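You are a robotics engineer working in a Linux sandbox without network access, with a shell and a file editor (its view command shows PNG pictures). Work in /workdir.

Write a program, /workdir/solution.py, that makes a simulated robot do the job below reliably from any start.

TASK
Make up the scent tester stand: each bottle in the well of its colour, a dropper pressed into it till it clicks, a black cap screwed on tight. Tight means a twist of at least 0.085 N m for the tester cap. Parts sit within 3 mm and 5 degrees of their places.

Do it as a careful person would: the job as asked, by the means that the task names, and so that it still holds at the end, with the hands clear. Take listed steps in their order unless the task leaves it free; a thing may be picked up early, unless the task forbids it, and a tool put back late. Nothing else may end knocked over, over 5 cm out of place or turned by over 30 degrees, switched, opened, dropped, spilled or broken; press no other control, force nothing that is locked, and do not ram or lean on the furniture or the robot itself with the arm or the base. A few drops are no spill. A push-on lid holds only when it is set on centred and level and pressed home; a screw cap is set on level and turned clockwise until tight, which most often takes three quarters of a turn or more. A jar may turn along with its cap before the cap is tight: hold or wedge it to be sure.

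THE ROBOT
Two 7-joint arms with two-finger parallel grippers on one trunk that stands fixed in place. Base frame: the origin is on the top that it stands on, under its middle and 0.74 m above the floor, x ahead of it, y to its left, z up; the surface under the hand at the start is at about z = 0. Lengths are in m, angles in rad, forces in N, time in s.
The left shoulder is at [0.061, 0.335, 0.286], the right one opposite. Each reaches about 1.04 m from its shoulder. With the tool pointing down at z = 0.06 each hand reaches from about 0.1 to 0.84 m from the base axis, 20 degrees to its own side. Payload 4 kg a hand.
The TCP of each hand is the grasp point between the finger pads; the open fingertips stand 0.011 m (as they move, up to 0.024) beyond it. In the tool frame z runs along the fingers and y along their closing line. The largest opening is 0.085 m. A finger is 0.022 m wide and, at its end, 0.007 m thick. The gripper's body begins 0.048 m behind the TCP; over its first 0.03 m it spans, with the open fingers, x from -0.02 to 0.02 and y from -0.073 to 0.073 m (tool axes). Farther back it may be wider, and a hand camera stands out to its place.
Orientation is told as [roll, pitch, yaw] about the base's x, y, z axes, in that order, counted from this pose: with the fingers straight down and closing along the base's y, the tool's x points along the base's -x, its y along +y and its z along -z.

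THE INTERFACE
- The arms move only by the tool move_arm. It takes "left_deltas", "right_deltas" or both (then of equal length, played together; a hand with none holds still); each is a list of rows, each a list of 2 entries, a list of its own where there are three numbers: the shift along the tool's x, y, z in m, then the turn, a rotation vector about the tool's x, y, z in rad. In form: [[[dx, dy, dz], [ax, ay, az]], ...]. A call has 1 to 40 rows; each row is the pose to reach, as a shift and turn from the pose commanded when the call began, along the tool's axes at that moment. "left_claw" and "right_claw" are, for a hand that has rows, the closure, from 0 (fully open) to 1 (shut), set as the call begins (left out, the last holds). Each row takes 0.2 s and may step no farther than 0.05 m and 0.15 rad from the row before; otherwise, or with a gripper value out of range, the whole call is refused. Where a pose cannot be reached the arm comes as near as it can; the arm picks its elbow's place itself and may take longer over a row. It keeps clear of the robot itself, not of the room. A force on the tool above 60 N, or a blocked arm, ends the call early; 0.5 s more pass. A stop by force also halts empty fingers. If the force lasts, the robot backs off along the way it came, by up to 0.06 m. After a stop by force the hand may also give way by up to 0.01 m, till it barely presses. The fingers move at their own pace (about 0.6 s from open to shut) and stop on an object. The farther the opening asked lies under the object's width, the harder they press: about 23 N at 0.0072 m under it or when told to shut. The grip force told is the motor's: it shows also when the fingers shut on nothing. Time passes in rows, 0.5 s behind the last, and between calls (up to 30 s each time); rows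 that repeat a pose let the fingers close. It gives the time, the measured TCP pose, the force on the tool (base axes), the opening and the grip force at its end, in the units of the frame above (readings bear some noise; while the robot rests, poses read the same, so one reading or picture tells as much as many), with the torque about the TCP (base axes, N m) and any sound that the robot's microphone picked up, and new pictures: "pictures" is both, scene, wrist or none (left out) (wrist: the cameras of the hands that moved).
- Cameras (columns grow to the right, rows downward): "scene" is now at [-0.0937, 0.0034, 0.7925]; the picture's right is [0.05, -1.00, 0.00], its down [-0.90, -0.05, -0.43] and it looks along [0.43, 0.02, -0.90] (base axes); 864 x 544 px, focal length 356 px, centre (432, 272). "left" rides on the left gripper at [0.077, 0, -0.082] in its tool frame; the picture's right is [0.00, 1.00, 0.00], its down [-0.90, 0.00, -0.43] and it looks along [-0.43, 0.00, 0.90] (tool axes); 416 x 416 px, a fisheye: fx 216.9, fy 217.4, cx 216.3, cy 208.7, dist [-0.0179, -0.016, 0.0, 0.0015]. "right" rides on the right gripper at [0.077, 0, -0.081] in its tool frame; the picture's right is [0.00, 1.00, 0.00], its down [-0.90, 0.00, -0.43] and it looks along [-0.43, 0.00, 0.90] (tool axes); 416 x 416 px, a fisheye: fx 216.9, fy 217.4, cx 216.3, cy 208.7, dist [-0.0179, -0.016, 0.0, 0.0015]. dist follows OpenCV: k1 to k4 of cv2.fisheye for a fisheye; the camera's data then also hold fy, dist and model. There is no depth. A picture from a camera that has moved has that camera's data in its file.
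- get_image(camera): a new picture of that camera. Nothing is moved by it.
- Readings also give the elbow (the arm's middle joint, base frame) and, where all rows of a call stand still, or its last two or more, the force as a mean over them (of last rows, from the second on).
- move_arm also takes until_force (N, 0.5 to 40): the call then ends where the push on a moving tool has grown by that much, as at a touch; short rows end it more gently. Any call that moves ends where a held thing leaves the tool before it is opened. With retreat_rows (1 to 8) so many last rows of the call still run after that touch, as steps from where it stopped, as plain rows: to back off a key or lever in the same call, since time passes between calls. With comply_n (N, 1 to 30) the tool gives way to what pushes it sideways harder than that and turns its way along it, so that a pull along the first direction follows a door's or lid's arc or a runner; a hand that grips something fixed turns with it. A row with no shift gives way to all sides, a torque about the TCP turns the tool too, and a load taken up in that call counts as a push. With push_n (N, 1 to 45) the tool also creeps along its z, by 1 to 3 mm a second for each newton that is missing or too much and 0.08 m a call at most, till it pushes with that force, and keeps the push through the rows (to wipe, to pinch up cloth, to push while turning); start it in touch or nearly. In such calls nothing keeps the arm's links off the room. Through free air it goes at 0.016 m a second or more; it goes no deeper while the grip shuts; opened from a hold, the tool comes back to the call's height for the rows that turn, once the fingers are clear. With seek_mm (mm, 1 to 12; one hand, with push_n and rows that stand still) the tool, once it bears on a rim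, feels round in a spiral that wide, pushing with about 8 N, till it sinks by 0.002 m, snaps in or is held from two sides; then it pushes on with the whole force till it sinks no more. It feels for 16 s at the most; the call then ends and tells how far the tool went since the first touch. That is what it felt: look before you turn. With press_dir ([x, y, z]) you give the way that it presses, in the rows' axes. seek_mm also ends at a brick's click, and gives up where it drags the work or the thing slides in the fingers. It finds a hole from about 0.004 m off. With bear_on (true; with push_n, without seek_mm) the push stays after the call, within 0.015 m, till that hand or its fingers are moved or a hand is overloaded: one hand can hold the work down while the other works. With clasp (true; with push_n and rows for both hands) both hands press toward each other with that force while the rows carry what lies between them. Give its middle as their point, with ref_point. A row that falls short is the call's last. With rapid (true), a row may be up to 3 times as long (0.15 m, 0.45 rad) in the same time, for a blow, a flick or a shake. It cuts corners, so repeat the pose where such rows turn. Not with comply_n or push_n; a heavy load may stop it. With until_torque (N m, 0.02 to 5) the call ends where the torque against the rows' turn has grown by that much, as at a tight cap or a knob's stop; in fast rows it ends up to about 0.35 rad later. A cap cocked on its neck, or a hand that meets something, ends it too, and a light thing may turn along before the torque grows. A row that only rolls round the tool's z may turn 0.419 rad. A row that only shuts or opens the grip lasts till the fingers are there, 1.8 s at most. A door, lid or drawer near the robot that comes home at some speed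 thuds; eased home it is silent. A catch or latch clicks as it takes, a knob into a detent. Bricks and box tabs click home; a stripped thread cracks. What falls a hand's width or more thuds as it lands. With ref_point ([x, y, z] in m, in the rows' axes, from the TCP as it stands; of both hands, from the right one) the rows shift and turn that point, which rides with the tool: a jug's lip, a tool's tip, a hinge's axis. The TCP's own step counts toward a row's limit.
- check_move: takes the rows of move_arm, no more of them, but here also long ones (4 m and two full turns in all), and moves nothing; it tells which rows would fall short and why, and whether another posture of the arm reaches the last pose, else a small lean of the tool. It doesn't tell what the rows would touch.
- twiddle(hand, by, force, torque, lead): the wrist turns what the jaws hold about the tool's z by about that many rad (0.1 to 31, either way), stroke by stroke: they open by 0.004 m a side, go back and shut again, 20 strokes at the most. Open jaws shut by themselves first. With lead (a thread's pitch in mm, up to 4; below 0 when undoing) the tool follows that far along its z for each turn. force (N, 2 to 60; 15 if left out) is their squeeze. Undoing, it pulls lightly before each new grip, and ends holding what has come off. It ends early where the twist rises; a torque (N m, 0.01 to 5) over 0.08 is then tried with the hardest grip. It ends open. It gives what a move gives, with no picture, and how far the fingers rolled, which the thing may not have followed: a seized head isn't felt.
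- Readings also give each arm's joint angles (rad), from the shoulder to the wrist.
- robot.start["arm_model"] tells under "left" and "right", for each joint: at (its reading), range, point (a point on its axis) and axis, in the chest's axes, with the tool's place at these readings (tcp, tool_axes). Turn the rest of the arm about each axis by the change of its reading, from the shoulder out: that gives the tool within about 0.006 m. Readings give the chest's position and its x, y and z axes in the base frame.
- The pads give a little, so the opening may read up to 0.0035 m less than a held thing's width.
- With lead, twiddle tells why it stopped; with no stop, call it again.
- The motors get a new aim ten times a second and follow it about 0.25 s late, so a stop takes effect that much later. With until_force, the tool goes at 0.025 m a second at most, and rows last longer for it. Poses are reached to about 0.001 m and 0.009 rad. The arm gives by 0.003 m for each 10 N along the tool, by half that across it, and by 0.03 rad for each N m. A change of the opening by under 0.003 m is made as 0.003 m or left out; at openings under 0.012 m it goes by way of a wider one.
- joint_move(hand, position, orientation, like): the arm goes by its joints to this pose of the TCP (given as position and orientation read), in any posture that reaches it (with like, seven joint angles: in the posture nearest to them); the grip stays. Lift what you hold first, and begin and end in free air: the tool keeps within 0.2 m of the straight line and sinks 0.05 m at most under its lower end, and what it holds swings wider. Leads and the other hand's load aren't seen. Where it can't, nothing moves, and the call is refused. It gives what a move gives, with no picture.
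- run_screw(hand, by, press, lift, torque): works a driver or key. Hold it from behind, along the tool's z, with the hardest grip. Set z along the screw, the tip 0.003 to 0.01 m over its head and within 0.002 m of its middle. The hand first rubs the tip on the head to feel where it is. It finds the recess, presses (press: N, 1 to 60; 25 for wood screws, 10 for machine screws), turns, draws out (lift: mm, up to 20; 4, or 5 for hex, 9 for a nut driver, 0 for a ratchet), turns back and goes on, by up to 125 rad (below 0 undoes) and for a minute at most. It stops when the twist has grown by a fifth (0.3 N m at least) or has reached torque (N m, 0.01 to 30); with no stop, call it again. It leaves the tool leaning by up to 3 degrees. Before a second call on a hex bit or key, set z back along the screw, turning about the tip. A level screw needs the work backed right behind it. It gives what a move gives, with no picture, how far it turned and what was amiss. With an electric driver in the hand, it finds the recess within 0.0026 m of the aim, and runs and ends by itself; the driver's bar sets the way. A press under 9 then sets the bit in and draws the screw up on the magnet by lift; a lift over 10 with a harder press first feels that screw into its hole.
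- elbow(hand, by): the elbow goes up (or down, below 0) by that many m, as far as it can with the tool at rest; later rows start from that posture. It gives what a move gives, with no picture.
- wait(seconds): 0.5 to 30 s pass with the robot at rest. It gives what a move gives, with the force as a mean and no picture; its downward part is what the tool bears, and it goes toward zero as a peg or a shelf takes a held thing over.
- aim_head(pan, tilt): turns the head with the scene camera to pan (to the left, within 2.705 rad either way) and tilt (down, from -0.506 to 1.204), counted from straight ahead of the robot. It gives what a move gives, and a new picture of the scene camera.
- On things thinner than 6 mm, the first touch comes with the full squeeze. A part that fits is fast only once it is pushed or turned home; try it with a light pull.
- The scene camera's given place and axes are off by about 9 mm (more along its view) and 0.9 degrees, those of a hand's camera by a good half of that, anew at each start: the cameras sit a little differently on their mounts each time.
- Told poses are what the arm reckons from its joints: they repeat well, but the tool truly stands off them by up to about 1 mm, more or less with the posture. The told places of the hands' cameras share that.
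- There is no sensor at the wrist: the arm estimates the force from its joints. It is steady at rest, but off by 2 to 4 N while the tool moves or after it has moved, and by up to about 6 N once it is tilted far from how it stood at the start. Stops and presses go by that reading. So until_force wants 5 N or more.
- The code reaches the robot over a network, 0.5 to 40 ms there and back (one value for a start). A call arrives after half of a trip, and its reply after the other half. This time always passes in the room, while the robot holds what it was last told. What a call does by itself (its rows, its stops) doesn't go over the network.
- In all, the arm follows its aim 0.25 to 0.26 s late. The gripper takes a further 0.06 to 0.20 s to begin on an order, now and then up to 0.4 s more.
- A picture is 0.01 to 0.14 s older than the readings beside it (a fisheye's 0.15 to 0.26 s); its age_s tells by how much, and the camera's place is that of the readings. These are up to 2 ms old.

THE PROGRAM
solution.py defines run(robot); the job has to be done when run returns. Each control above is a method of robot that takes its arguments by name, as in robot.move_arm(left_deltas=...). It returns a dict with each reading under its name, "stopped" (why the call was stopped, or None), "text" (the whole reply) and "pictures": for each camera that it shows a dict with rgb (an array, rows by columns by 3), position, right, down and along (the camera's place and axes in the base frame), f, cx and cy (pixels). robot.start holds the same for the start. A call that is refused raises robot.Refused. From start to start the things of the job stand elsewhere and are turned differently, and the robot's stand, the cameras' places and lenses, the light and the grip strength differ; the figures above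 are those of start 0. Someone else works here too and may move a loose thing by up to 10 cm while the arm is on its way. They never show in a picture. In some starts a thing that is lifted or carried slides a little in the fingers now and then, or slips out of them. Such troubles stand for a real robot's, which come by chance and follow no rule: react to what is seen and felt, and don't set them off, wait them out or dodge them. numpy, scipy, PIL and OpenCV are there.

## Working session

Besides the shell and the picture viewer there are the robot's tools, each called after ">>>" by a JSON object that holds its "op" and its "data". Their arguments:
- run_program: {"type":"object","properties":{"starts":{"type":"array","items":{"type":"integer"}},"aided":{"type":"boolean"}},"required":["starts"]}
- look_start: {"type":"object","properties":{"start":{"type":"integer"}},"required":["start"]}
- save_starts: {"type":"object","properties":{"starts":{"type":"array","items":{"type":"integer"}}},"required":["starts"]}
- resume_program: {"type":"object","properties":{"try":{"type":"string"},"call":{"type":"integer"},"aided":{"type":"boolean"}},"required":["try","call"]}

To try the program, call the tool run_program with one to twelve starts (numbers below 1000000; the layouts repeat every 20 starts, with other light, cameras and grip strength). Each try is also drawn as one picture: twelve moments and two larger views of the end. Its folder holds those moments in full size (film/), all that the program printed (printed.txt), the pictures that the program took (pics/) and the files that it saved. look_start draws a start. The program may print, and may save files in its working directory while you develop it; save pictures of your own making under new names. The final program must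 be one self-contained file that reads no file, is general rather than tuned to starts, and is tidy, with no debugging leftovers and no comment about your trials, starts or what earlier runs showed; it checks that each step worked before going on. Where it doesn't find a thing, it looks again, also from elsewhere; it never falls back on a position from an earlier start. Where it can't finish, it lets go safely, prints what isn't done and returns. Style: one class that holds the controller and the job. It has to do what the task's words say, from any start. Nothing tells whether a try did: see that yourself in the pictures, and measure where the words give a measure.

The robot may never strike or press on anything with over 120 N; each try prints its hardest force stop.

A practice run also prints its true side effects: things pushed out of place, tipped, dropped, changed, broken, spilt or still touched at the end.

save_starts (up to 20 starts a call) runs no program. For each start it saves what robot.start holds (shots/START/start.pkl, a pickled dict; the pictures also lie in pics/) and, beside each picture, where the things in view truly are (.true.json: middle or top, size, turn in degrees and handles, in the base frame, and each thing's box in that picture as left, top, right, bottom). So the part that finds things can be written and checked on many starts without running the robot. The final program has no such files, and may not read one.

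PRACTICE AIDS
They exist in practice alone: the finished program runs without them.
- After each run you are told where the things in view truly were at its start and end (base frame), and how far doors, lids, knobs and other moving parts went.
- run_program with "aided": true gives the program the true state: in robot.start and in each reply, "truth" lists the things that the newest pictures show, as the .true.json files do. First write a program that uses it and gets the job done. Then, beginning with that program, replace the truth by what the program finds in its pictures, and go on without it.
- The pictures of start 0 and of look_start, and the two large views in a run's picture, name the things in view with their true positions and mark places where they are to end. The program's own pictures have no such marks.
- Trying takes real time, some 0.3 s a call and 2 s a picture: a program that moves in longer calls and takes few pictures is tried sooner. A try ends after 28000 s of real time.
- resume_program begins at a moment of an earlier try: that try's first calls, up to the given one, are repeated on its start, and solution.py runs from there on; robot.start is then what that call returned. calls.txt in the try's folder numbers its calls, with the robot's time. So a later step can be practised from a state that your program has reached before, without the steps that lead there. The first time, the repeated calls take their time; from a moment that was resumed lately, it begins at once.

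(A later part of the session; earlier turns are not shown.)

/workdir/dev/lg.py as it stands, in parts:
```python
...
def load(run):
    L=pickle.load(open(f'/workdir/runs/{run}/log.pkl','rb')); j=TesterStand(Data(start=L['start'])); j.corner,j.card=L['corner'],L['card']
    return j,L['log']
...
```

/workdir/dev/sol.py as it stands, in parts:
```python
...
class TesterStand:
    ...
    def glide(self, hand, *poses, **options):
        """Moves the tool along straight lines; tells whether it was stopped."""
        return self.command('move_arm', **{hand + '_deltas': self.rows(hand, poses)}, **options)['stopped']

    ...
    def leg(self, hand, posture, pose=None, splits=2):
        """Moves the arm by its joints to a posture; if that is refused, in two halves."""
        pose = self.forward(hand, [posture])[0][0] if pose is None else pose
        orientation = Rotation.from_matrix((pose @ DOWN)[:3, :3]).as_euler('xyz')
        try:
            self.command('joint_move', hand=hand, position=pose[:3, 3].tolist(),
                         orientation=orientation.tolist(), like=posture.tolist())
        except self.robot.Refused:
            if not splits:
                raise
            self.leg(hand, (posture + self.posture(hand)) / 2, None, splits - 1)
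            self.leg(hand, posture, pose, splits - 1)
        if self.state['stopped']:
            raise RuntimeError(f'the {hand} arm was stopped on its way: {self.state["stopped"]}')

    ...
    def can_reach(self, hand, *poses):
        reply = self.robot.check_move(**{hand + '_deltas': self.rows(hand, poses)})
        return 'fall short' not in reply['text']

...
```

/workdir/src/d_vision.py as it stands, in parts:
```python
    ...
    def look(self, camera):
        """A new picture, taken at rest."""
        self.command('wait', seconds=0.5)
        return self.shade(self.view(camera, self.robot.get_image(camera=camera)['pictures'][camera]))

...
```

```bash
cd /workdir; awk '$2>470 && $2<660 {printf "%s:%s:%s ", $1,$2,$4}' runs/021_start2001/calls.txt | sed 's/get_image/IMG/g; s/joint_move/J/g; s/move_arm/M/g; s/check_move/C/g' | sed -E 's/[0-9]+:[0-9.]+:wait //g' | fold -w 220; echo; ls runs/021_start2001/pics | head -8; cat runs/021_start2001/pics/$(ls runs/021_start2001/pics | grep json | sed -n 20p) | cut -c1-600; cat src/e_plan.py
```

```text
317:470.7:M 319:471.8:IMG 320:472.0:C 321:472.7:M 322:475.0:M 323:477.2:M 324:478.5:M 325:479.4:M 326:484.0:J 327:487.9:J 328:488.9:M 330:489.9:IMG 331:491.3:C 332:492.9:M 334:493.9:IMG 335:496.9:C 336:497.6:M 337:499.4:
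M 338:500.4:M 339:502.0:M 341:503.1:IMG 342:508.4:J 343:513.3:J 344:518.3:J 345:523.7:J 347:524.8:IMG 349:526.0:IMG 350:527.8:M 351:529.2:M 352:530.1:M 353:531.2:M 354:532.4:M 356:533.4:IMG 358:534.6:IMG 359:539.1:J 360:
543.8:J 362:544.9:IMG 363:545.1:C 364:546.0:M 366:547.1:IMG 367:547.3:C 368:548.0:M 369:550.2:M 370:552.4:M 371:553.7:M 372:554.8:M 373:558.0:J 374:559.1:M 376:560.2:IMG 377:563.3:C 378:564.8:M 380:565.9:IMG 381:570.2:M 
382:573.9:J 383:577.5:J 384:578.7:M 386:579.7:IMG 387:584.7:J 389:585.8:IMG 390:590.4:J 392:591.4:IMG 393:594.5:J 395:595.6:IMG 396:597.5:C 397:599.2:M 399:600.3:IMG 400:604.9:M 401:607.5:J 403:608.5:IMG 404:613.9:J 406:
614.9:IMG 407:620.2:J 409:621.2:IMG 410:625.3:J 411:629.1:J 412:630.2:M 414:631.3:IMG 415:631.9:C 416:633.4:M 418:634.5:IMG 419:635.3:C 420:636.0:M 421:637.9:M 422:639.3:M 423:640.8:M 425:641.9:IMG 426:645.1:J 428:646.1:
IMG 429:646.3:C 430:647.8:M 431:649.1:M 432:649.9:M 433:650.8:M 434:652.5:M 436:653.5:IMG 437:657.6:J 
000_left.json
000_left.png
000_right.json
000_right.png
000_scene.json
000_scene.png
001_scene.json
001_scene.png
{"position": [0.4196, 0.1204, 0.1877], "right": [0.9051, 0.4252, 0.0041], "down": [0.3813, -0.8159, 0.4345], "along": [0.1881, -0.3918, -0.9006], "f": 216.9, "cx": 216.3, "cy": 208.7, "fy": 217.4, "dist": [-0.0179, -0.016, 0.0, 0.0015], "model": "fisheye", "age_s": 0.208}
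    # Planning

    def doubt(self, hand, pose):
        """The cost of a pose like one that has failed before."""
        return sum(hand == tried and np.abs(pose - before).max() < 0.04 for tried, before in self.failed)

    @staticmethod
    def squeeze(poses, opening, blocks):
        """The cost of how closely the hand passes the obstacles on its way down."""
        way = [shift(height * Z) @ poses[-1] for height in (0, 0.012, 0.03, 0.06)] + [poses[0]]
        gap = min(gaps(placed(way, finger_balls(opening)), blocks).min(),
                  gaps(placed(way, body_balls(opening)), blocks).min() - 0.003)
        return 50 * max(0.012 - gap, 0) if gap > 0.0005 else np.inf

    @staticmethod
    def sunk(tool, bite, opening, width):
        """The tool pushed on till its tips are a bite past its origin or near the table; else None."""
        tool = tool @ shift((bite - tip_reach(width)) * Z)
        back = max(0.0015 - lowest_tip(tool, (opening, width)), 0) / -tool[2, 2]
        return tool @ shift(-back * Z) if bite - back > 0.0025 else None

    def plain_grips(self, thing):
        """Grips round the thing's middle, from any side and at any lean; a skew grip turns it square."""
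        part, upright = PARTS[thing.kind], is_upright(thing.pose)
        anchor = thing.pose[:3, 3] + (0.009 * Z if upright and thing.kind == 'bottle' else 0)
        yaw, leans = rest_yaw(thing.pose), (0, 0.26, -0.26, 0.52, -0.52, 0.73, -0.73)
        for quarter, skew, lean in product(range(4), (0, 0.3, -0.3, 0.6, -0.6), leans):
            width, length = 2 * np.array(part.half)[[0, 0] if upright else [2, 0] if quarter % 2 else [0, 2]]
            tool = shift(anchor) @ turn((yaw + quarter * np.pi / 2 + skew) * Z) @ DOWN @ turn(lean * Y)
            for spare, cost in ((0.022, 0), (0.01, 0.25)):
                opening = width * np.cos(skew) + length * abs(np.sin(skew)) + spare
                pose = self.sunk(tool @ shift(0.009 * np.sin(lean) * X), part.bite, opening, width)
                if pose is not None and opening < WIDEST:
                    yield Data(tool=pose, offset=inv(pose) @ slid(thing.pose, (0, 0, skew)), opening=opening,
                               width=width, cost=cost + 0.9 * abs(lean) + 6 * abs(skew) + (width > length),
                               passable=False)

    def foot_grips(self, thing):
        """Grips across the foot of a lying thing that leave its head free for the other hand."""
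        part = PARTS[thing.kind]
        taker = hand_balls(part.openings[0])
        for flip, pitch in product((0, np.pi), (0, 0.22, -0.18, 0.44, 0.66)):
            local = (shift((part.edge - 0.005 * abs(np.tan(pitch))) * Z) @ ACROSS @ turn(pitch * Y)
                     @ shift(-0.011 * X) @ turn(flip * Z))
            giver = local @ shift((part.bite - tip_reach(part.foot_width)) * Z)
            meeting = inv(giver) @ inv(shift(part.reach * Z) @ ALONG)
            if gaps(placed([meeting], taker), ball_blocks(body_balls(part.foot_width))).min() < 0.002:
                continue
            for roll, opening in product((0,) if thing.kind == 'bottle' else (0, 0.2, -0.2), part.openings):
                rolled = thing.pose @ turn(roll * Z)
                pose = self.sunk(rolled @ local, part.bite, opening, part.foot_width)
                if pose is not None:
                    cost = (0.9 * abs(pitch) + 1.6 * abs(roll) + 0.25 * (opening < part.openings[0])
                            + flip * (0.12 if thing.kind == 'dropper' else 0.03))
                    yield Data(tool=pose, offset=inv(pose) @ rolled, opening=opening, width=part.foot_width,
                               cost=cost, passable=True)

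    def open_wells(self, thing):
        """The wells that are ready for this thing."""
        ready = [well for well, level in enumerate(self.level) if level == KINDS.index(thing.kind)]
        return [well for well in ready if thing.kind != 'bottle' or well == thing.well]

    def insertion_poses(self, kind, offset, well, spin):
        return approach(self.seat(well, PARTS[kind].seat) @ turn(spin * Z) @ inv(offset), 0.034)

    def insertion(self, hand, kind, offset, wells):
        """The best way for a hand to set what it holds into one of the wells, or None."""
        best = None
        count = 4 if kind == 'bottle' else 12
        for well in wells:
            blocks = self.clutter(but_well=well)
            for spin in np.arange(count) * 2 * np.pi / count:
                poses = self.insertion_poses(kind, offset, well, spin)
                run = self.stations(hand, poses)
                if run is None:
                    continue
                run.well, run.spin = well, spin
                run.cost += self.squeeze(poses, PARTS[kind].head_width + 0.01, blocks) + self.doubt(hand, poses[-1])
                run.cost += 0.1 * abs(run.postures[-1, 6] + SIDE[hand] * (kind == 'cap'))
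                if run.cost < (best.cost if best else np.inf):
                    best = run
        return best

    def takers(self, thing, known):
        """For each hand, the well to which it had best take this thing when it is handed it."""
        wells = self.open_wells(thing)
        offset = shift(PARTS[thing.kind].reach * Z) @ ALONG
        for hand, well in product(HANDS, wells):
            if (hand, well) not in known:
                known[hand, well] = self.insertion(hand, thing.kind, offset, [well])
        return {hand: min((Data(well=well, cost=known[hand, well].cost - (known[OTHER[hand], well] is None))
                           for well in wells if known[hand, well]), key=lambda way: way.cost, default=None)
                for hand in HANDS}

    def choose(self, things):
        """The best plan to bring one of the things to its well, or at least to a better place; or None."""
        known, plans = {}, []
        for thing in things:
            upright = is_upright(thing.pose)
            takers = self.takers(thing, known)
            blocks = self.clutter(but_thing=thing)
            grips = list(self.plain_grips(thing)) + ([] if upright else list(self.foot_grips(thing)))
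            best = None
            for grip in sorted(grips, key=lambda grip: grip.cost + 4 * (not upright and not grip.passable)):
                direct = grip.passable or (upright and thing.kind == 'bottle')
                if best and best.cost < grip.cost + 4 * (not direct) - 1:
                    break
                poses = approach(grip.tool, 0.048 if upright else 0.033)
                cost = grip.cost + self.squeeze(poses, grip.opening, blocks)
                for run in (self.stations(hand, poses) for hand in HANDS if cost < np.inf):
                    if run is None:
                        continue
                    if grip.passable:
                        goal = takers[OTHER[run.hand]]
                    else:
                        goal = direct and self.insertion(run.hand, thing.kind, grip.offset, self.open_wells(thing))
                    total = cost + run.cost + self.doubt(run.hand, grip.tool) + (goal.cost if goal else 5)
                    if best is None or total < best.cost:
                        best = Data(thing=thing, grip=grip, run=run, cost=total, well=goal.well if goal else None)
            plans += [best] if best else []
        return min(plans, key=lambda plan: plan.cost, default=None)

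    def meeting(self, giver):
        """Runs for both hands to pass a thing in the air, over a free part of the table."""
        held, taker = self.held[giver], OTHER[giver]
        part, blocks, best = PARTS[held.kind], self.clutter(), None
        rise = np.pi / 4 - np.arcsin(held.offset[2, 2]) / 2
        for x, y, yaw in product((0.32, 0.39), (0, -0.08, 0.08), (0, 0.35, -0.35)):
            pose = flat(x, y, yaw + SIDE[taker] * np.pi / 2, 0.165) @ turn((np.pi / 2 - rise) * Y)
            give = pose @ inv(held.offset)
            giving = self.stations(giver, [give, give @ shift(-0.07 * Z)])
            below = gaps(np.array([x, y, 0.02, 0]), blocks)
            for flip in (0, np.pi) if giving else ():
                offset = shift(part.reach * Z) @ turn(flip * Z) @ ALONG
                take = pose @ inv(offset)
                taking = self.stations(taker, [take @ shift(-0.06 * Z), take])
                if taking is None or gaps(placed([give, take], body_balls(0.045)), blocks).min() < 0.015:
                    continue
                cost = (giving.cost + taking.cost + 0.3 * abs(yaw) + 4 * max(0.06 - below, 0)
                        + self.doubt(giver, give) + self.doubt(taker, take))
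                if best is None or cost < best.cost:
                    best = Data(giving=giving, taking=taking, offset=offset, cost=cost)
        if best is None:
            raise RuntimeError('the hands find no place to meet')
        return best

    def resting_place(self, hand):
        """A run that lays the held thing on a free spot in reach of both hands; a bottle upright if it can be."""
        held = self.held[hand]
        blocks, best = self.clutter(), None
        axis = held.offset[:3, 2]
        angle = np.arctan2(axis[0], -axis[2])
        if abs(axis[1]) > 0.7:
            lean = 0.0
        elif held.kind == 'bottle' and abs(angle) < 0.85:
            lean = angle
        else:
            lean = min((angle + np.pi / 2, angle - np.pi / 2, angle - 1.5 * np.pi, angle + 1.5 * np.pi),
                       key=lambda value: abs(value - 0.05))
        tool = DOWN @ turn(np.clip(lean, -0.75, 0.95) * Y)
        pose = tool @ held.offset
        lowest = min(moved(pose, rims(held.kind)[:, :3])[:, 2].min(), lowest_tip(tool, (held.width,)))
        tool = shift(np.r_[-pose[:2, 3], 0.001 - lowest]) @ tool
        spots = [(x, y) for x, y in product(np.arange(0.2, 0.5, 0.03), np.arange(-0.27, 0.28, 0.03))
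                 if all(0.26 < norm(arm.shoulder[:2] - (x, y)) < 0.67 for arm in self.arms.values())]
        room = gaps(np.c_[spots, np.tile((0.01, 0), (len(spots), 1))], blocks)
        for index, yaw in product(np.argsort(-room)[:6], np.arange(8) * np.pi / 4):
            poses = approach(flat(*spots[index], yaw) @ tool, 0.02)
            run = self.stations(hand, poses)
            if run is not None:
                run.cost += self.squeeze(poses, held.width + 0.015, blocks) - 10 * min(room[index], 0.08)
                run.cost += self.doubt(hand, poses[-1])
                best = run if run.cost < (best.cost if best else np.inf) else best
        if best is None:
            raise RuntimeError(f'there is no free spot for the {held.kind}')
        return best

    def viewpoint(self, target, height, hands=HANDS, roll=None):
        """A run to where a hand's camera looks down on the target, with the wrist near a given roll."""
        blocks, best = self.room(), None
        for hand, yaw in product(hands, np.arange(12) * np.pi / 6):
            tool = flat(*target, yaw, height) @ DOWN @ shift(-0.04 * X)
            offset = tool[:2, 3] - self.arms[hand].shoulder[:2]
            for nearest in (0.22, 0.3):
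                change = np.clip(norm(offset), nearest, 0.62) - norm(offset)
                pose = shift(np.r_[unit(offset) * change, 0]) @ tool
                run = self.stations(hand, [pose])
                if run is None or gaps(placed([pose], body_balls(WIDEST)), blocks).min() < 0.025:
                    continue
                run.cost += 8 * abs(change) + (0 if roll is None else abs(run.postures[0, 6] - roll))
                best = run if best is None or run.cost < best.cost else best
        return best
```

```bash
cd /workdir; python3 - <<'EOF'
import json,glob,cv2,numpy as np
run='runs/021_start2001'
calls=[l.split() for l in open(run+'/calls.txt')]
imgs=[c for c in calls if c[3] in('get_image','aim_head')]
files=[f for f in sorted(glob.glob(run+'/pics/*.json')) if '/000_' not in f]
print(len(imgs),len(files))
ims=[]
for c,f in zip(imgs,files):
    if 376<=int(c[0])<=425:
        p=json.load(open(f)); print(c[:2],f.split('/')[-1],p['position'],np.round(p['along'],2))
        im=cv2.imread(f[:-4]+'png'); cv2.putText(im,c[0]+f.split('_')[-1][:1],(2,14),0,.5,(0,0,255),1); ims.append(im)
while len(ims)%4: ims.append(ims[0]*0)
cv2.imwrite('pics/m.png',np.vstack([np.hstack(ims[i:i+4]) for i in range(0,len(ims),4)]))
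EOF
```

```text
155 155
['376', '560.2'] 416_right.json [0.369, -0.1493, 0.2613] [ 0.08 -0.42 -0.9 ]
['380', '565.9'] 420_right.json [0.3644, -0.1502, 0.1398] [ 0.1  -0.42 -0.9 ]
['386', '579.7'] 427_right.json [0.4447, -0.3292, 0.1889] [-0.47  0.79 -0.39]
['389', '585.8'] 430_right.json [0.4242, -0.2874, 0.2613] [-0.23  0.36 -0.9 ]
['392', '591.4'] 433_right.json [0.4384, -0.3326, 0.1892] [-0.42  0.82 -0.39]
['395', '595.6'] 436_right.json [0.4347, -0.3069, 0.2384] [-0.34  0.55 -0.76]
['399', '600.3'] 440_right.json [0.418, -0.2921, 0.1406] [-0.19  0.38 -0.9 ]
['403', '608.5'] 445_right.json [0.4378, -0.3241, 0.2121] [-0.39  0.72 -0.57]
['406', '614.9'] 448_right.json [0.4214, -0.2894, 0.2607] [-0.22  0.37 -0.9 ]
['409', '621.2'] 451_right.json [0.4447, -0.3199, 0.2121] [-0.44  0.7  -0.57]
['414', '631.3'] 456_left.json [0.4061, -0.2967, 0.2608] [-0.13  0.41 -0.9 ]
['418', '634.5'] 460_left.json [0.4103, -0.2951, 0.1413] [-0.15  0.4  -0.9 ]
['425', '641.9'] 468_left.json [0.4017, -0.2993, 0.2612] [-0.1   0.42 -0.9 ]
```

View /workdir/pics/m.png

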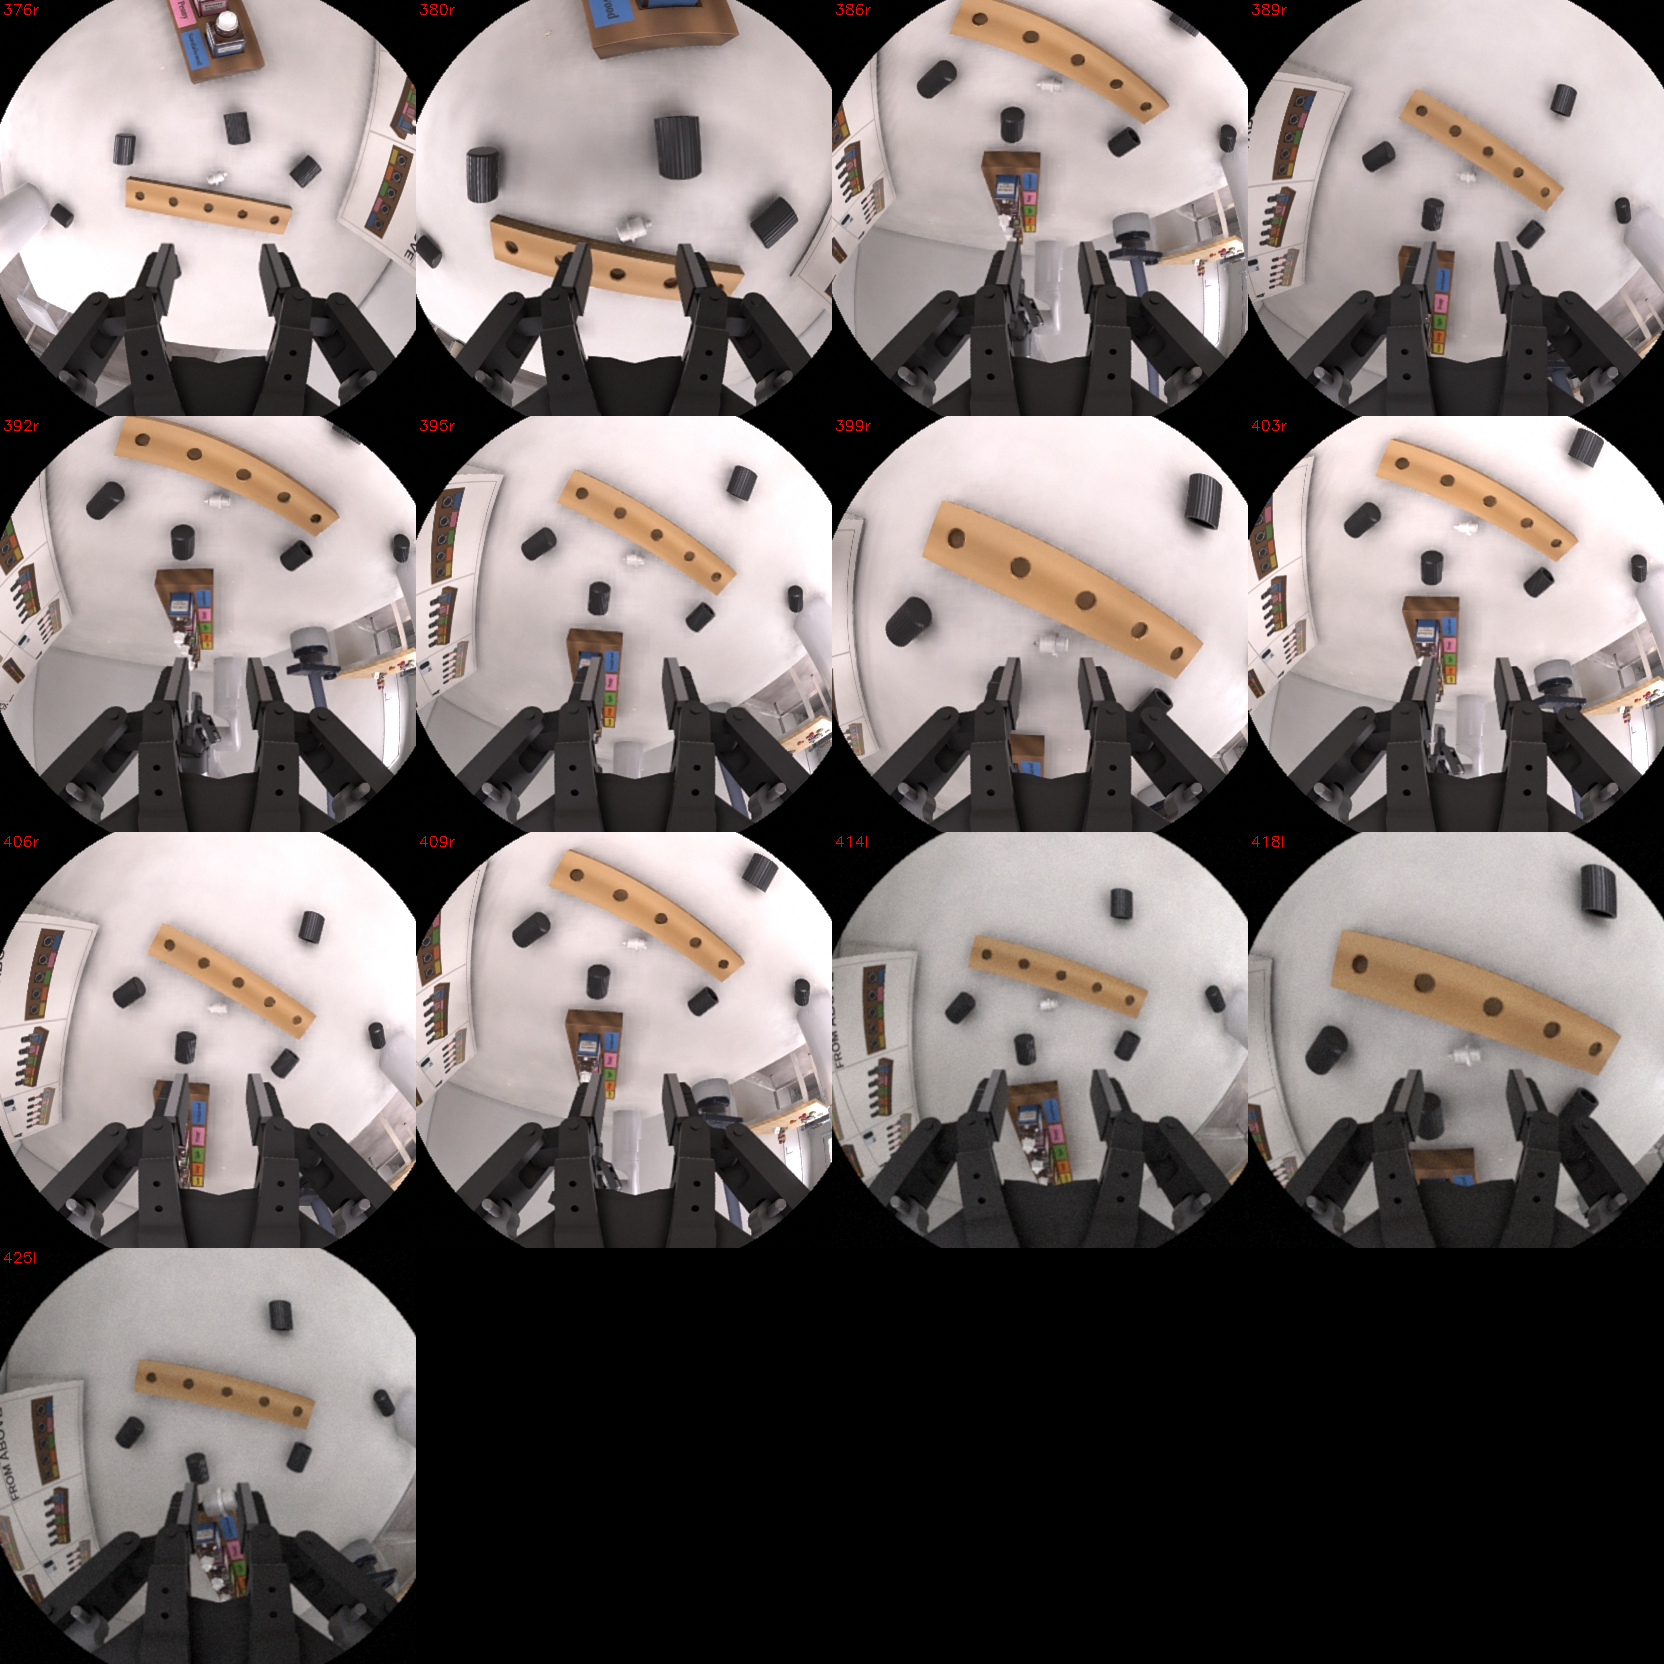

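>>> {"op": "run_program", "data": {"starts": [2008,2009,2010,2011,2012,2013,2014,2015]}}

```text
start 2008: the program ran to its end; ended at 1370 s after 753 calls; force stops 0; side effects: none; picture: runs/022_start2008/film.png
truly, at the start (base frame, m): tester stand middle [0.298, 0.003, 0.015], turned 179.0 degrees; jasmine tester middle [0.191, 0.461, 0.037], turned -33.0 degrees; orange tester middle [0.223, 0.287, 0.037], turned -115.0 degrees; apple tester middle [0.357, 0.37, 0.037], turned 103.0 degrees; peony tester middle [0.398, 0.239, 0.037], turned 8.0 degrees; sandalwood tester middle [0.476, 0.301, 0.037], turned -25.0 degrees; dropper insert middle [0.071, -0.163, 0.008], turned -139.0 degrees; tester cap middle [0.362, -0.181, 0.013], turned -71.0 degrees; dropper insert middle [0.5, -0.255, 0.007], turned -156.0 degrees; tester cap middle [0.427, -0.224, 0.013], turned 16.0 degrees; dropper insert middle [0.274, 0.108, 0.007], turned 2.0 degrees; tester cap middle [0.446, 0.103, 0.013], turned 87.0 degrees; dropper insert middle [0.196, -0.173, 0.007], turned -110.0 degrees; tester cap middle [0.183, -0.122, 0.013], turned -170.0 degrees; dropper insert middle [0.271, -0.301, 0.007], turned -140.0 degrees; tester cap middle [0.261, -0.386, 0.013], turned 163.0 degrees
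truly, at the end (base frame, m): tester stand middle [0.298, 0.003, 0.015], turned 179.0 degrees; jasmine tester middle [0.41, -0.005, 0.049], turned -92.0 degrees; orange tester middle [0.354, -0.004, 0.049], turned 180.0 degrees; apple tester middle [0.298, -0.002, 0.049], turned 0.0 degrees; peony tester middle [0.242, -0.001, 0.049], turned -180.0 degrees; sandalwood tester middle [0.186, 0.0, 0.049], turned 180.0 degrees; tester cap middle [0.298, -0.002, 0.09], turned 89.0 degrees; tester cap middle [0.41, -0.005, 0.09], turned -14.0 degrees; tester cap middle [0.186, 0.0, 0.09], turned 29.0 degrees; dropper insert middle [0.354, -0.004, 0.091], turned 162.0 degrees; tester cap middle [0.242, -0.001, 0.09], turned 9.0 degrees; tester cap middle [0.354, -0.004, 0.09], turned 40.0 degrees
Setback at 136 s: the bottle slipped out of the left hand

start 2009: the program ran to its end; ended at 1366 s after 785 calls; force stops 0; side effects: none; picture: runs/022_start2009/film.png
truly, at the start (base frame, m): tester stand middle [0.488, 0.348, 0.015], turned -92.0 degrees; jasmine tester middle [0.203, 0.405, 0.037], turned -104.0 degrees; orange tester middle [0.274, 0.123, 0.037], turned -171.0 degrees; apple tester middle [0.299, -0.031, 0.037], turned 64.0 degrees; peony tester middle [0.454, 0.143, 0.037], turned -97.0 degrees; sandalwood tester middle [0.309, 0.475, 0.037], turned 152.0 degrees; dropper insert middle [0.395, -0.282, 0.007], turned -149.0 degrees; tester cap middle [0.526, -0.2, 0.013], turned 81.0 degrees; dropper insert middle [0.386, -0.234, 0.007], turned -70.0 degrees; tester cap middle [0.189, -0.074, 0.013], turned 68.0 degrees; dropper insert middle [0.441, -0.313, 0.007], turned 153.0 degrees; tester cap middle [0.198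, -0.32, 0.013], turned -144.0 degrees; dropper insert middle [0.302, -0.345, 0.007], turned -28.0 degrees; tester cap middle [0.184, -0.016, 0.013], turned 89.0 degrees; dropper insert middle [0.263, 0.032, 0.007], turned -103.0 degrees; tester cap middle [0.422, -0.076, 0.013], turned 56.0 degrees
truly, at the end (base frame, m): tester stand middle [0.488, 0.347, 0.015], turned -92.0 degrees; jasmine tester middle [0.497, 0.459, 0.049], turned -1.0 degrees; orange tester middle [0.494, 0.404, 0.049], turned -92.0 degrees; apple tester middle [0.493, 0.348, 0.049], turned -2.0 degrees; peony tester middle [0.491, 0.291, 0.049], turned 178.0 degrees; sandalwood tester middle [0.489, 0.235, 0.049], turned 88.0 degrees; tester cap middle [0.489, 0.235, 0.09], turned 117.0 degrees; dropper insert middle [0.497, 0.459, 0.091], turned -74.0 degrees; tester cap middle [0.494, 0.404, 0.09], turned 149.0 degrees; tester cap middle [0.497, 0.459, 0.09], turned 133.0 degrees; tester cap middle [0.491, 0.291, 0.09], turned 100.0 degrees; tester cap middle [0.493, 0.348, 0.09], turned 146.0 degrees
Setback at 190 s: the bottle slipped out of the left hand

start 2010: the program ran to its end; ended at 1288 s after 783 calls; force stops 0; side effects: none; picture: runs/022_start2010/film.png
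truly, at the start (base frame, m): tester stand middle [0.303, 0.067, 0.015], turned 45.0 degrees; jasmine tester middle [0.113, 0.047, 0.037], turned 132.0 degrees; orange tester middle [0.478, 0.316, 0.037], turned -135.0 degrees; apple tester middle [0.282, 0.314, 0.037], turned -144.0 degrees; peony tester middle [0.244, 0.402, 0.037], turned 102.0 degrees; sandalwood tester middle [0.342, 0.462, 0.037], turned 52.0 degrees; dropper insert middle [0.421, -0.293, 0.007], turned 64.0 degrees; tester cap middle [0.352, -0.112, 0.013], turned -57.0 degrees; dropper insert middle [0.114, -0.116, 0.007], turned -3.0 degrees; tester cap middle [0.504, -0.263, 0.013], turned -6.0 degrees; dropper insert middle [0.443, -0.341, 0.007], turned -137.0 degrees; tester cap middle [0.492, -0.206, 0.013], turned -11.0 degrees; dropper insert middle [0.178, -0.239, 0.007], turned -112.0 degrees; tester cap middle [0.364, -0.256, 0.013], turned 178.0 degrees; dropper insert middle [0.279, -0.362, 0.007], turned -99.0 degrees; tester cap middle [0.047, -0.122, 0.013], turned 47.0 degrees
truly, at the end (base frame, m): tester stand middle [0.303, 0.067, 0.015], turned 45.0 degrees; jasmine tester middle [0.22, -0.008, 0.049], turned 135.0 degrees; orange tester middle [0.26, 0.031, 0.049], turned 45.0 degrees; apple tester middle [0.3, 0.071, 0.049], turned 45.0 degrees; peony tester middle [0.339, 0.11, 0.049], turned 46.0 degrees; sandalwood tester middle [0.379, 0.149, 0.049], turned 45.0 degrees; tester cap middle [0.22, -0.008, 0.09], turned 89.0 degrees; tester cap middle [0.339, 0.11, 0.09], turned 118.0 degrees; tester cap middle [0.492, -0.206, 0.013], turned -11.0 degrees; tester cap middle [0.379, 0.149, 0.09], turned 14.0 degrees; dropper insert middle [0.26, 0.031, 0.091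], turned 143.0 degrees; tester cap middle [0.3, 0.071, 0.09], turned 13.0 degrees
Setback at 1220 s: no cap was found
Setback at 1237 s: there is no free grip on any cap
Setback at 1240 s: there is no free grip on any cap
Setback at 1242 s: there is no free grip on any cap
Setback at 1245 s: there is no free grip on any cap
Setback at 1247 s: there is no free grip on any cap
Setback at 1250 s: there is no free grip on any cap
Setback at 1253 s: there is no free grip on any cap
Setback at 1255 s: there is no free grip on any cap
Setback at 1258 s: there is no free grip on any cap
Setback at 1260 s: there is no free grip on any cap
Setback at 1263 s: there is no free grip on any cap
Setback at 1266 s: there is no free grip on any cap
Setback at 1268 s: there is no free grip on any cap
Setback at 1271 s: there is no free grip on any cap
Setback at 1273 s: there is no free grip on any cap
Setback at 1276 s: there is no free grip on any cap
Setback at 1278 s: there is no free grip on any cap
Setback at 1281 s: there is no free grip on any cap
Not done: well 2 lacks its cap.

start 2011: the program ran to its end; ended at 1524 s after 790 calls; force stops 0; side effects: none; picture: runs/022_start2011/film.png
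truly, at the start (base frame, m): tester stand middle [0.295, 0.133, 0.015], turned -173.0 degrees; jasmine tester middle [0.371, 0.424, 0.037], turned -120.0 degrees; orange tester middle [0.274, 0.291, 0.037], turned -69.0 degrees; apple tester middle [0.339, 0.278, 0.037], turned 14.0 degrees; peony tester middle [0.537, 0.348, 0.037], turned 169.0 degrees; sandalwood tester middle [0.146, 0.486, 0.037], turned -179.0 degrees; dropper insert middle [0.192, -0.181, 0.007], turned -40.0 degrees; tester cap middle [0.246, 0.034, 0.013], turned -159.0 degrees; dropper insert middle [0.338, -0.384, 0.007], turned -73.0 degrees; tester cap middle [0.458, -0.003, 0.013], turned 177.0 degrees; dropper insert middle [0.412, -0.237, 0.007], turned -98.0 degrees; tester cap middle [0.203, -0.223, 0.013], turned 94.0 degrees; dropper insert middle [0.312, 0.017, 0.007], turned -7.0 degrees; tester cap middle [0.429, -0.073, 0.013], turned 133.0 degrees; dropper insert middle [0.221, -0.082, 0.007], turned 79.0 degrees; tester cap middle [0.499, -0.094, 0.013], turned 3.0 degrees
truly, at the end (base frame, m): tester stand middle [0.295, 0.133, 0.015], turned -174.0 degrees; jasmine tester middle [0.407, 0.14, 0.049], turned 98.0 degrees; orange tester middle [0.351, 0.134, 0.049], turned -84.0 degrees; apple tester middle [0.295, 0.128, 0.049], turned 7.0 degrees; peony tester middle [0.24, 0.122, 0.049], turned 98.0 degrees; sandalwood tester middle [0.185, 0.115, 0.049], turned 97.0 degrees; tester cap middle [0.185, 0.115, 0.09], turned 117.0 degrees; tester cap middle [0.295, 0.128, 0.09], turned 39.0 degrees; tester cap middle [0.351, 0.134, 0.09], turned 47.0 degrees; tester cap middle [0.407, 0.14, 0.09], turned 8.0 degrees; tester cap middle [0.24, 0.122, 0.09], turned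 36.0 degrees
Setback at 407 s: no hand got over a dropper
Setback at 714 s: the left hand fell short: stopped in row 1 (left hand): the force on the tool changed by as much as was asked; the commanded pose now lies on the row's line, as far along as the tool got

start 2012: the program ran to its end; ended at 1297 s after 714 calls; force stops 0; side effects: none; picture: runs/022_start2012/film.png
truly, at the start (base frame, m): tester stand middle [0.468, 0.244, 0.015], turned -99.0 degrees; jasmine tester middle [0.251, 0.161, 0.037], turned -44.0 degrees; orange tester middle [0.348, 0.364, 0.037], turned 142.0 degrees; apple tester middle [0.285, 0.464, 0.037], turned -28.0 degrees; peony tester middle [0.249, 0.243, 0.037], turned 84.0 degrees; sandalwood tester middle [0.415, 0.465, 0.037], turned -166.0 degrees; dropper insert middle [0.312, -0.386, 0.007], turned -128.0 degrees; tester cap middle [0.536, -0.201, 0.013], turned 164.0 degrees; dropper insert middle [0.311, 0.017, 0.007], turned -151.0 degrees; tester cap middle [0.276, -0.092, 0.013], turned -87.0 degrees; dropper insert middle [0.49, -0.391, 0.007], turned -89.0 degrees; tester cap middle [0.069, -0.103, 0.013], turned 147.0 degrees; dropper insert middle [0.346, 0.062, 0.007], turned -90.0 degrees; tester cap middle [0.236, -0.003, 0.013], turned 140.0 degrees; dropper insert middle [0.514, -0.053, 0.007], turned -89.0 degrees; tester cap middle [0.163, -0.286, 0.013], turned 2.0 degrees
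truly, at the end (base frame, m): tester stand middle [0.468, 0.244, 0.015], turned -99.0 degrees; jasmine tester middle [0.491, 0.354, 0.049], turned 82.0 degrees; orange tester middle [0.482, 0.299, 0.049], turned 81.0 degrees; apple tester middle [0.473, 0.243, 0.049], turned -8.0 degrees; peony tester middle [0.464, 0.188, 0.049], turned 82.0 degrees; sandalwood tester middle [0.456, 0.132, 0.049], turned 82.0 degrees; tester cap middle [0.473, 0.243, 0.09], turned 121.0 degrees; tester cap middle [0.491, 0.354, 0.09], turned 140.0 degrees; tester cap middle [0.456, 0.132, 0.09], turned 21.0 degrees; tester cap middle [0.482, 0.299, 0.09], turned 140.0 degrees; tester cap middle [0.464, 0.188, 0.09], turned 20.0 degrees

start 2013: the program ran to its end; ended at 1250 s after 703 calls; force stops 0; side effects: none; picture: runs/022_start2013/film.png
truly, at the start (base frame, m): tester stand middle [0.278, 0.156, 0.015], turned 18.0 degrees; jasmine tester middle [0.426, 0.3, 0.037], turned -38.0 degrees; orange tester middle [0.398, 0.362, 0.037], turned -1.0 degrees; apple tester middle [0.191, 0.314, 0.037], turned -33.0 degrees; peony tester middle [0.325, 0.306, 0.037], turned 111.0 degrees; sandalwood tester middle [0.222, 0.429, 0.037], turned -27.0 degrees; dropper insert middle [0.509, -0.105, 0.008], turned -166.0 degrees; tester cap middle [0.276, -0.003, 0.013], turned -152.0 degrees; dropper insert middle [0.258, -0.244, 0.007], turned 26.0 degrees; tester cap middle [0.402, -0.299, 0.013], turned 23.0 degrees; dropper insert middle [0.386, -0.117, 0.007], turned -35.0 degrees; tester cap middle [0.476, -0.246, 0.013], turned -80.0 degrees; dropper insert middle [0.413, -0.239, 0.007], turned 25.0 degrees; tester cap middle [0.437,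 -0.019, 0.013], turned 83.0 degrees; dropper insert middle [0.341, -0.283, 0.007], turned -94.0 degrees; tester cap middle [0.352, -0.059, 0.013], turned 113.0 degrees
truly, at the end (base frame, m): tester stand middle [0.278, 0.157, 0.015], turned 18.0 degrees; jasmine tester middle [0.17, 0.127, 0.049], turned 18.0 degrees; orange tester middle [0.223, 0.144, 0.049], turned -73.0 degrees; apple tester middle [0.277, 0.161, 0.049], turned 19.0 degrees; peony tester middle [0.33, 0.179, 0.049], turned -162.0 degrees; sandalwood tester middle [0.383, 0.196, 0.049], turned -72.0 degrees; tester cap middle [0.17, 0.127, 0.09], turned 47.0 degrees; dropper insert middle [0.223, 0.144, 0.091], turned -175.0 degrees; tester cap middle [0.223, 0.144, 0.09], turned 77.0 degrees; tester cap middle [0.277, 0.161, 0.09], turned -69.0 degrees; tester cap middle [0.383, 0.196, 0.09], turned 18.0 degrees; tester cap middle [0.33, 0.179, 0.09], turned 17.0 degrees

start 2014: the program ran to its end; ended at 1363 s after 734 calls; force stops 0; side effects: none; picture: runs/022_start2014/film.png
truly, at the start (base frame, m): tester stand middle [0.356, 0.207, 0.015], turned 51.0 degrees; jasmine tester middle [0.549, 0.463, 0.037], turned -128.0 degrees; orange tester middle [0.515, 0.302, 0.037], turned 7.0 degrees; apple tester middle [0.446, 0.548, 0.037], turned -162.0 degrees; peony tester middle [0.472, 0.416, 0.037], turned 16.0 degrees; sandalwood tester middle [0.134, 0.483, 0.037], turned -162.0 degrees; dropper insert middle [0.147, -0.23, 0.007], turned -178.0 degrees; tester cap middle [0.305, -0.15, 0.013], turned -49.0 degrees; dropper insert middle [0.164, -0.07, 0.007], turned -164.0 degrees; tester cap middle [0.233, -0.119, 0.013], turned 1.0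 degrees; dropper insert middle [0.192, 0.19, 0.007], turned 37.0 degrees; tester cap middle [0.171, -0.162, 0.013], turned 113.0 degrees; dropper insert middle [0.406, 0.015, 0.007], turned -72.0 degrees; tester cap middle [0.185, 0.001, 0.013], turned -18.0 degrees; dropper insert middle [0.441, -0.219, 0.007], turned -50.0 degrees; tester cap middle [0.365, -0.282, 0.013], turned 12.0 degrees
truly, at the end (base frame, m): tester stand middle [0.356, 0.207, 0.015], turned 51.0 degrees; jasmine tester middle [0.282, 0.123, 0.049], turned 141.0 degrees; orange tester middle [0.317, 0.166, 0.049], turned 50.0 degrees; apple tester middle [0.352, 0.21, 0.049], turned -129.0 degrees; peony tester middle [0.387, 0.254, 0.049], turned -38.0 degrees; sandalwood tester middle [0.422, 0.298, 0.049], turned 141.0 degrees; tester cap middle [0.352, 0.21, 0.09], turned 24.0 degrees; tester cap middle [0.317, 0.166, 0.09], turned 20.0 degrees; tester cap middle [0.282, 0.123, 0.09], turned 24.0 degrees; tester cap middle [0.422, 0.298, 0.09], turned 142.0 degrees; tester cap middle [0.387, 0.254, 0.09], turned 22.0 degrees

start 2015: the program ran to its end; ended at 1385 s after 724 calls; force stops 0; side effects: none; picture: runs/022_start2015/film.png
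truly, at the start (base frame, m): tester stand middle [0.261, 0.231, 0.015], turned -178.0 degrees; jasmine tester middle [0.154, 0.325, 0.037], turned 121.0 degrees; orange tester middle [0.305, 0.435, 0.037], turned 79.0 degrees; apple tester middle [0.311, -0.068, 0.037], turned -171.0 degrees; peony tester middle [0.517, 0.335, 0.037], turned 168.0 degrees; sandalwood tester middle [0.452, 0.303, 0.037], turned 114.0 degrees; dropper insert middle [0.397, -0.092, 0.007], turned 100.0 degrees; tester cap middle [0.385, 0.054, 0.013], turned -154.0 degrees; dropper insert middle [0.17, -0.207, 0.007], turned -94.0 degrees; tester cap middle [0.454, -0.256, 0.013], turned 21.0 degrees; dropper insert middle [0.577, -0.274, 0.007], turned -111.0 degrees; tester cap middle [0.473, -0.05, 0.013], turned -147.0 degrees; dropper insert middle [0.257, -0.226, 0.007], turned 163.0 degrees; tester cap middle [0.296, 0.024, 0.013], turned 100.0 degrees; dropper insert middle [0.214, -0.122, 0.007], turned -3.0 degrees; tester cap middle [0.285, -0.277, 0.013], turned 109.0 degrees
truly, at the end (base frame, m): tester stand middle [0.261, 0.231, 0.015], turned -178.0 degrees; jasmine tester middle [0.374, 0.231, 0.049], turned 92.0 degrees; orange tester middle [0.317, 0.228, 0.049], turned 94.0 degrees; apple tester middle [0.262, 0.226, 0.049], turned -86.0 degrees; peony tester middle [0.206, 0.224, 0.049], turned -175.0 degrees; sandalwood tester middle [0.149, 0.221, 0.049], turned -86.0 degrees; tester cap middle [0.317, 0.228, 0.09], turned 33.0 degrees; tester cap middle [0.262, 0.226, 0.09], turned 21.0 degrees; tester cap middle [0.374, 0.231, 0.09], turned -29.0 degrees; tester cap middle [0.206, 0.224, 0.09], turned 33.0 degrees; tester cap middle [0.149, 0.221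, 0.09], turned 123.0 degrees
```

View /workdir/runs/022_start2010/film.png

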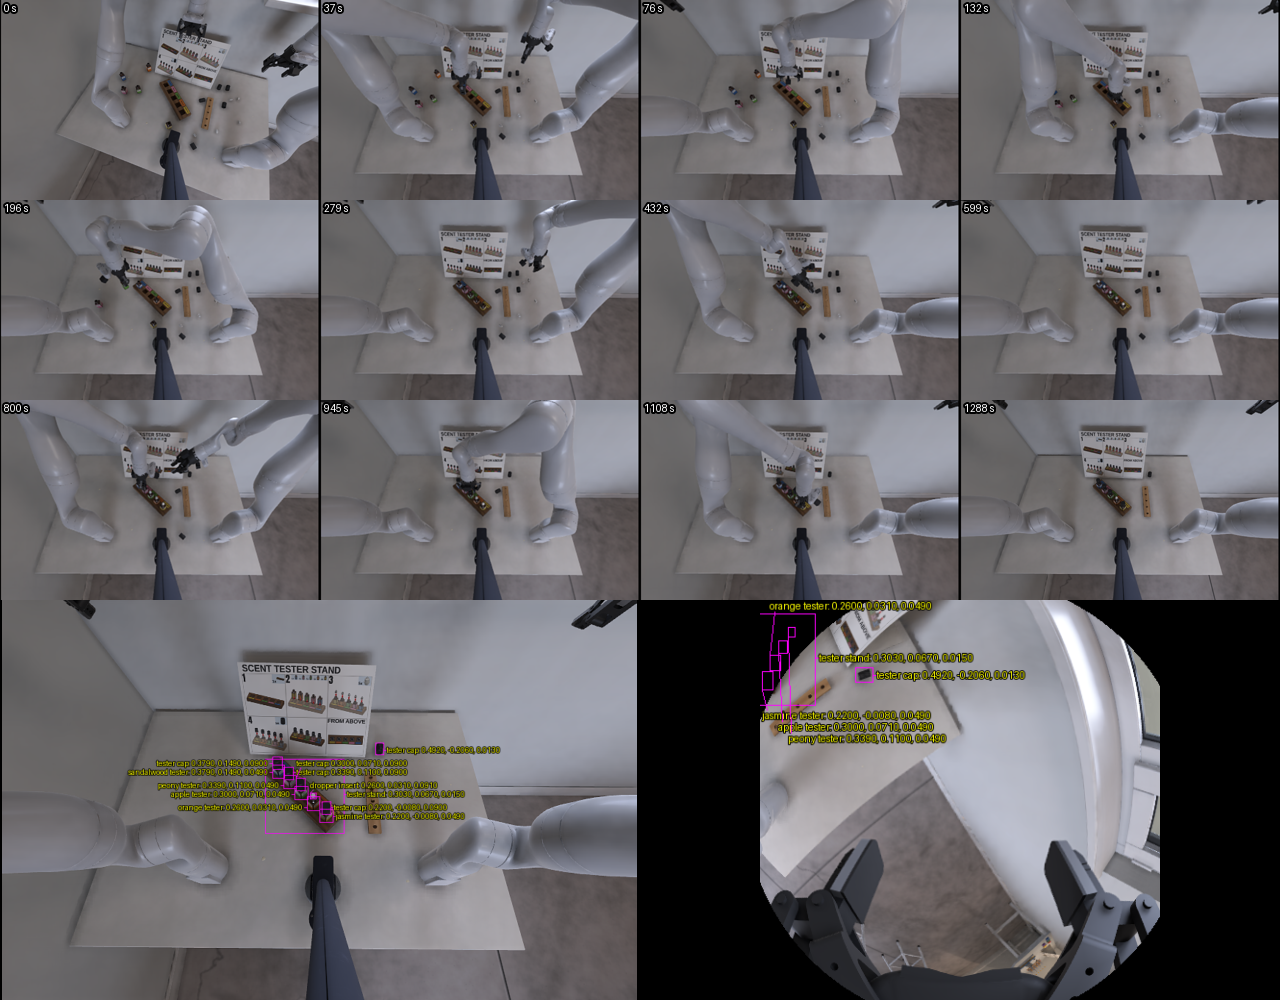

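```bash
cd /workdir; cp -r src src_bak7; cat > dev/pics.py <<'EOF'
# pics.py run first last [step]: sheet of the pictures of an unlogged run between two call numbers
import sys,json,glob,cv2,numpy as np
run='/workdir/runs/'+sys.argv[1]
calls=[l.split() for l in open(run+'/calls.txt')]
imgs=[c for c in calls if c[3] in('get_image','aim_head')]
files=[f for f in sorted(glob.glob(run+'/pics/*.json')) if '/000_' not in f]
ims=[]; want=sys.argv[2:]
for c,f in zip(imgs,files):
    if any(int(w.split('-')[0])<=int(c[0])<=int(w.split('-')[-1]) for w in want):
        p=json.load(open(f)); print(c[:2],f.split('/')[-1],p['position'],np.round(p['along'],2))
        im=cv2.resize(cv2.imread(f[:-4]+'png'),(416,416)); cv2.putText(im,c[0]+f.split('_')[-1][:1],(2,14),0,.5,(0,0,255),1); ims.append(im)
while len(ims)%4: ims.append(ims[0]*0)
cv2.imwrite('/workdir/pics/m.png',np.vstack([np.hstack(ims[i:i+4]) for i in range(0,len(ims),4)]))
EOF
awk '$2>1050 && $4!="wait" {printf "%s:%d:%s ", $1,$2,$4}' runs/022_start2010/calls.txt | sed 's/get_image/IMG/g; s/joint_move/J/g; s/move_arm/M/g; s/check_move/C/g; s/twiddle/T/g' | fold -w 220
```

```text
636:1050:M 638:1051:IMG 640:1052:IMG 641:1057:J 642:1062:J 644:1063:IMG 645:1063:C 646:1064:M 648:1065:IMG 649:1066:C 650:1066:M 651:1069:M 652:1070:M 653:1073:M 654:1074:M 655:1077:M 656:1085:T 657:1089:M 658:1096:T 659
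:1100:M 660:1108:T 661:1111:M 662:1126:T 663:1129:M 664:1141:T 665:1142:M 666:1143:M 667:1144:J 668:1146:M 670:1147:IMG 671:1149:J 673:1150:IMG 674:1152:J 676:1153:IMG 677:1155:J 679:1157:IMG 680:1159:J 682:1160:IMG 683:
1164:J 684:1168:J 685:1169:M 687:1170:IMG 688:1172:J 689:1175:J 691:1176:IMG 692:1181:J 694:1182:IMG 695:1187:J 697:1188:IMG 698:1190:J 700:1191:IMG 701:1194:J 703:1195:IMG 704:1199:J 706:1200:IMG 707:1203:J 709:1204:IMG
 710:1209:J 712:1210:IMG 713:1212:J 715:1214:IMG 716:1218:J 718:1219:IMG 719:1225:J 721:1226:IMG 722:1228:J 724:1229:IMG 725:1231:J 727:1232:IMG 728:1235:J 730:1236:IMG 731:1238:J 733:1239:IMG 734:1241:J 736:1242:IMG 737
:1243:J 739:1244:IMG 740:1246:J 742:1247:IMG 743:1249:J 745:1250:IMG 746:1251:J 748:1252:IMG 749:1254:J 751:1255:IMG 752:1256:J 754:1257:IMG 755:1259:J 757:1260:IMG 758:1262:J 760:1263:IMG 761:1264:J 763:1265:IMG 764:126
7:J 766:1268:IMG 767:1269:J 769:1270:IMG 770:1272:J 772:1273:IMG 773:1274:J 775:1275:IMG 776:1277:J 778:1278:IMG 779:1280:J 781:1281:IMG 782:1285:J 783:1287:J 
```

```bash
cd /workdir; python3 dev/pics.py 022_start2010 716-737
```

```text
['718', '1219.5'] 773_left.json [0.0525, 0.522, 0.2613] [ 0.37  0.22 -0.9 ]
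['721', '1226.4'] 776_right.json [0.2681, 0.0189, 0.2607] [ 0.37 -0.22 -0.9 ]
['724', '1229.1'] 779_right.json [0.2591, 0.089, 0.2607] [ 0.37 -0.22 -0.9 ]
['727', '1232.5'] 783_right.json [0.2591, -0.1312, 0.2611] [ 0.37 -0.22 -0.9 ]
['730', '1236.8'] 786_right.json [0.4913, -0.1703, 0.2611] [ 0.   -0.43 -0.9 ]
['733', '1239.5'] 789_right.json [0.4905, -0.1693, 0.2609] [ 0.   -0.43 -0.9 ]
['736', '1242.2'] 792_right.json [0.4905, -0.1693, 0.2608] [ 0.   -0.43 -0.9 ]
```

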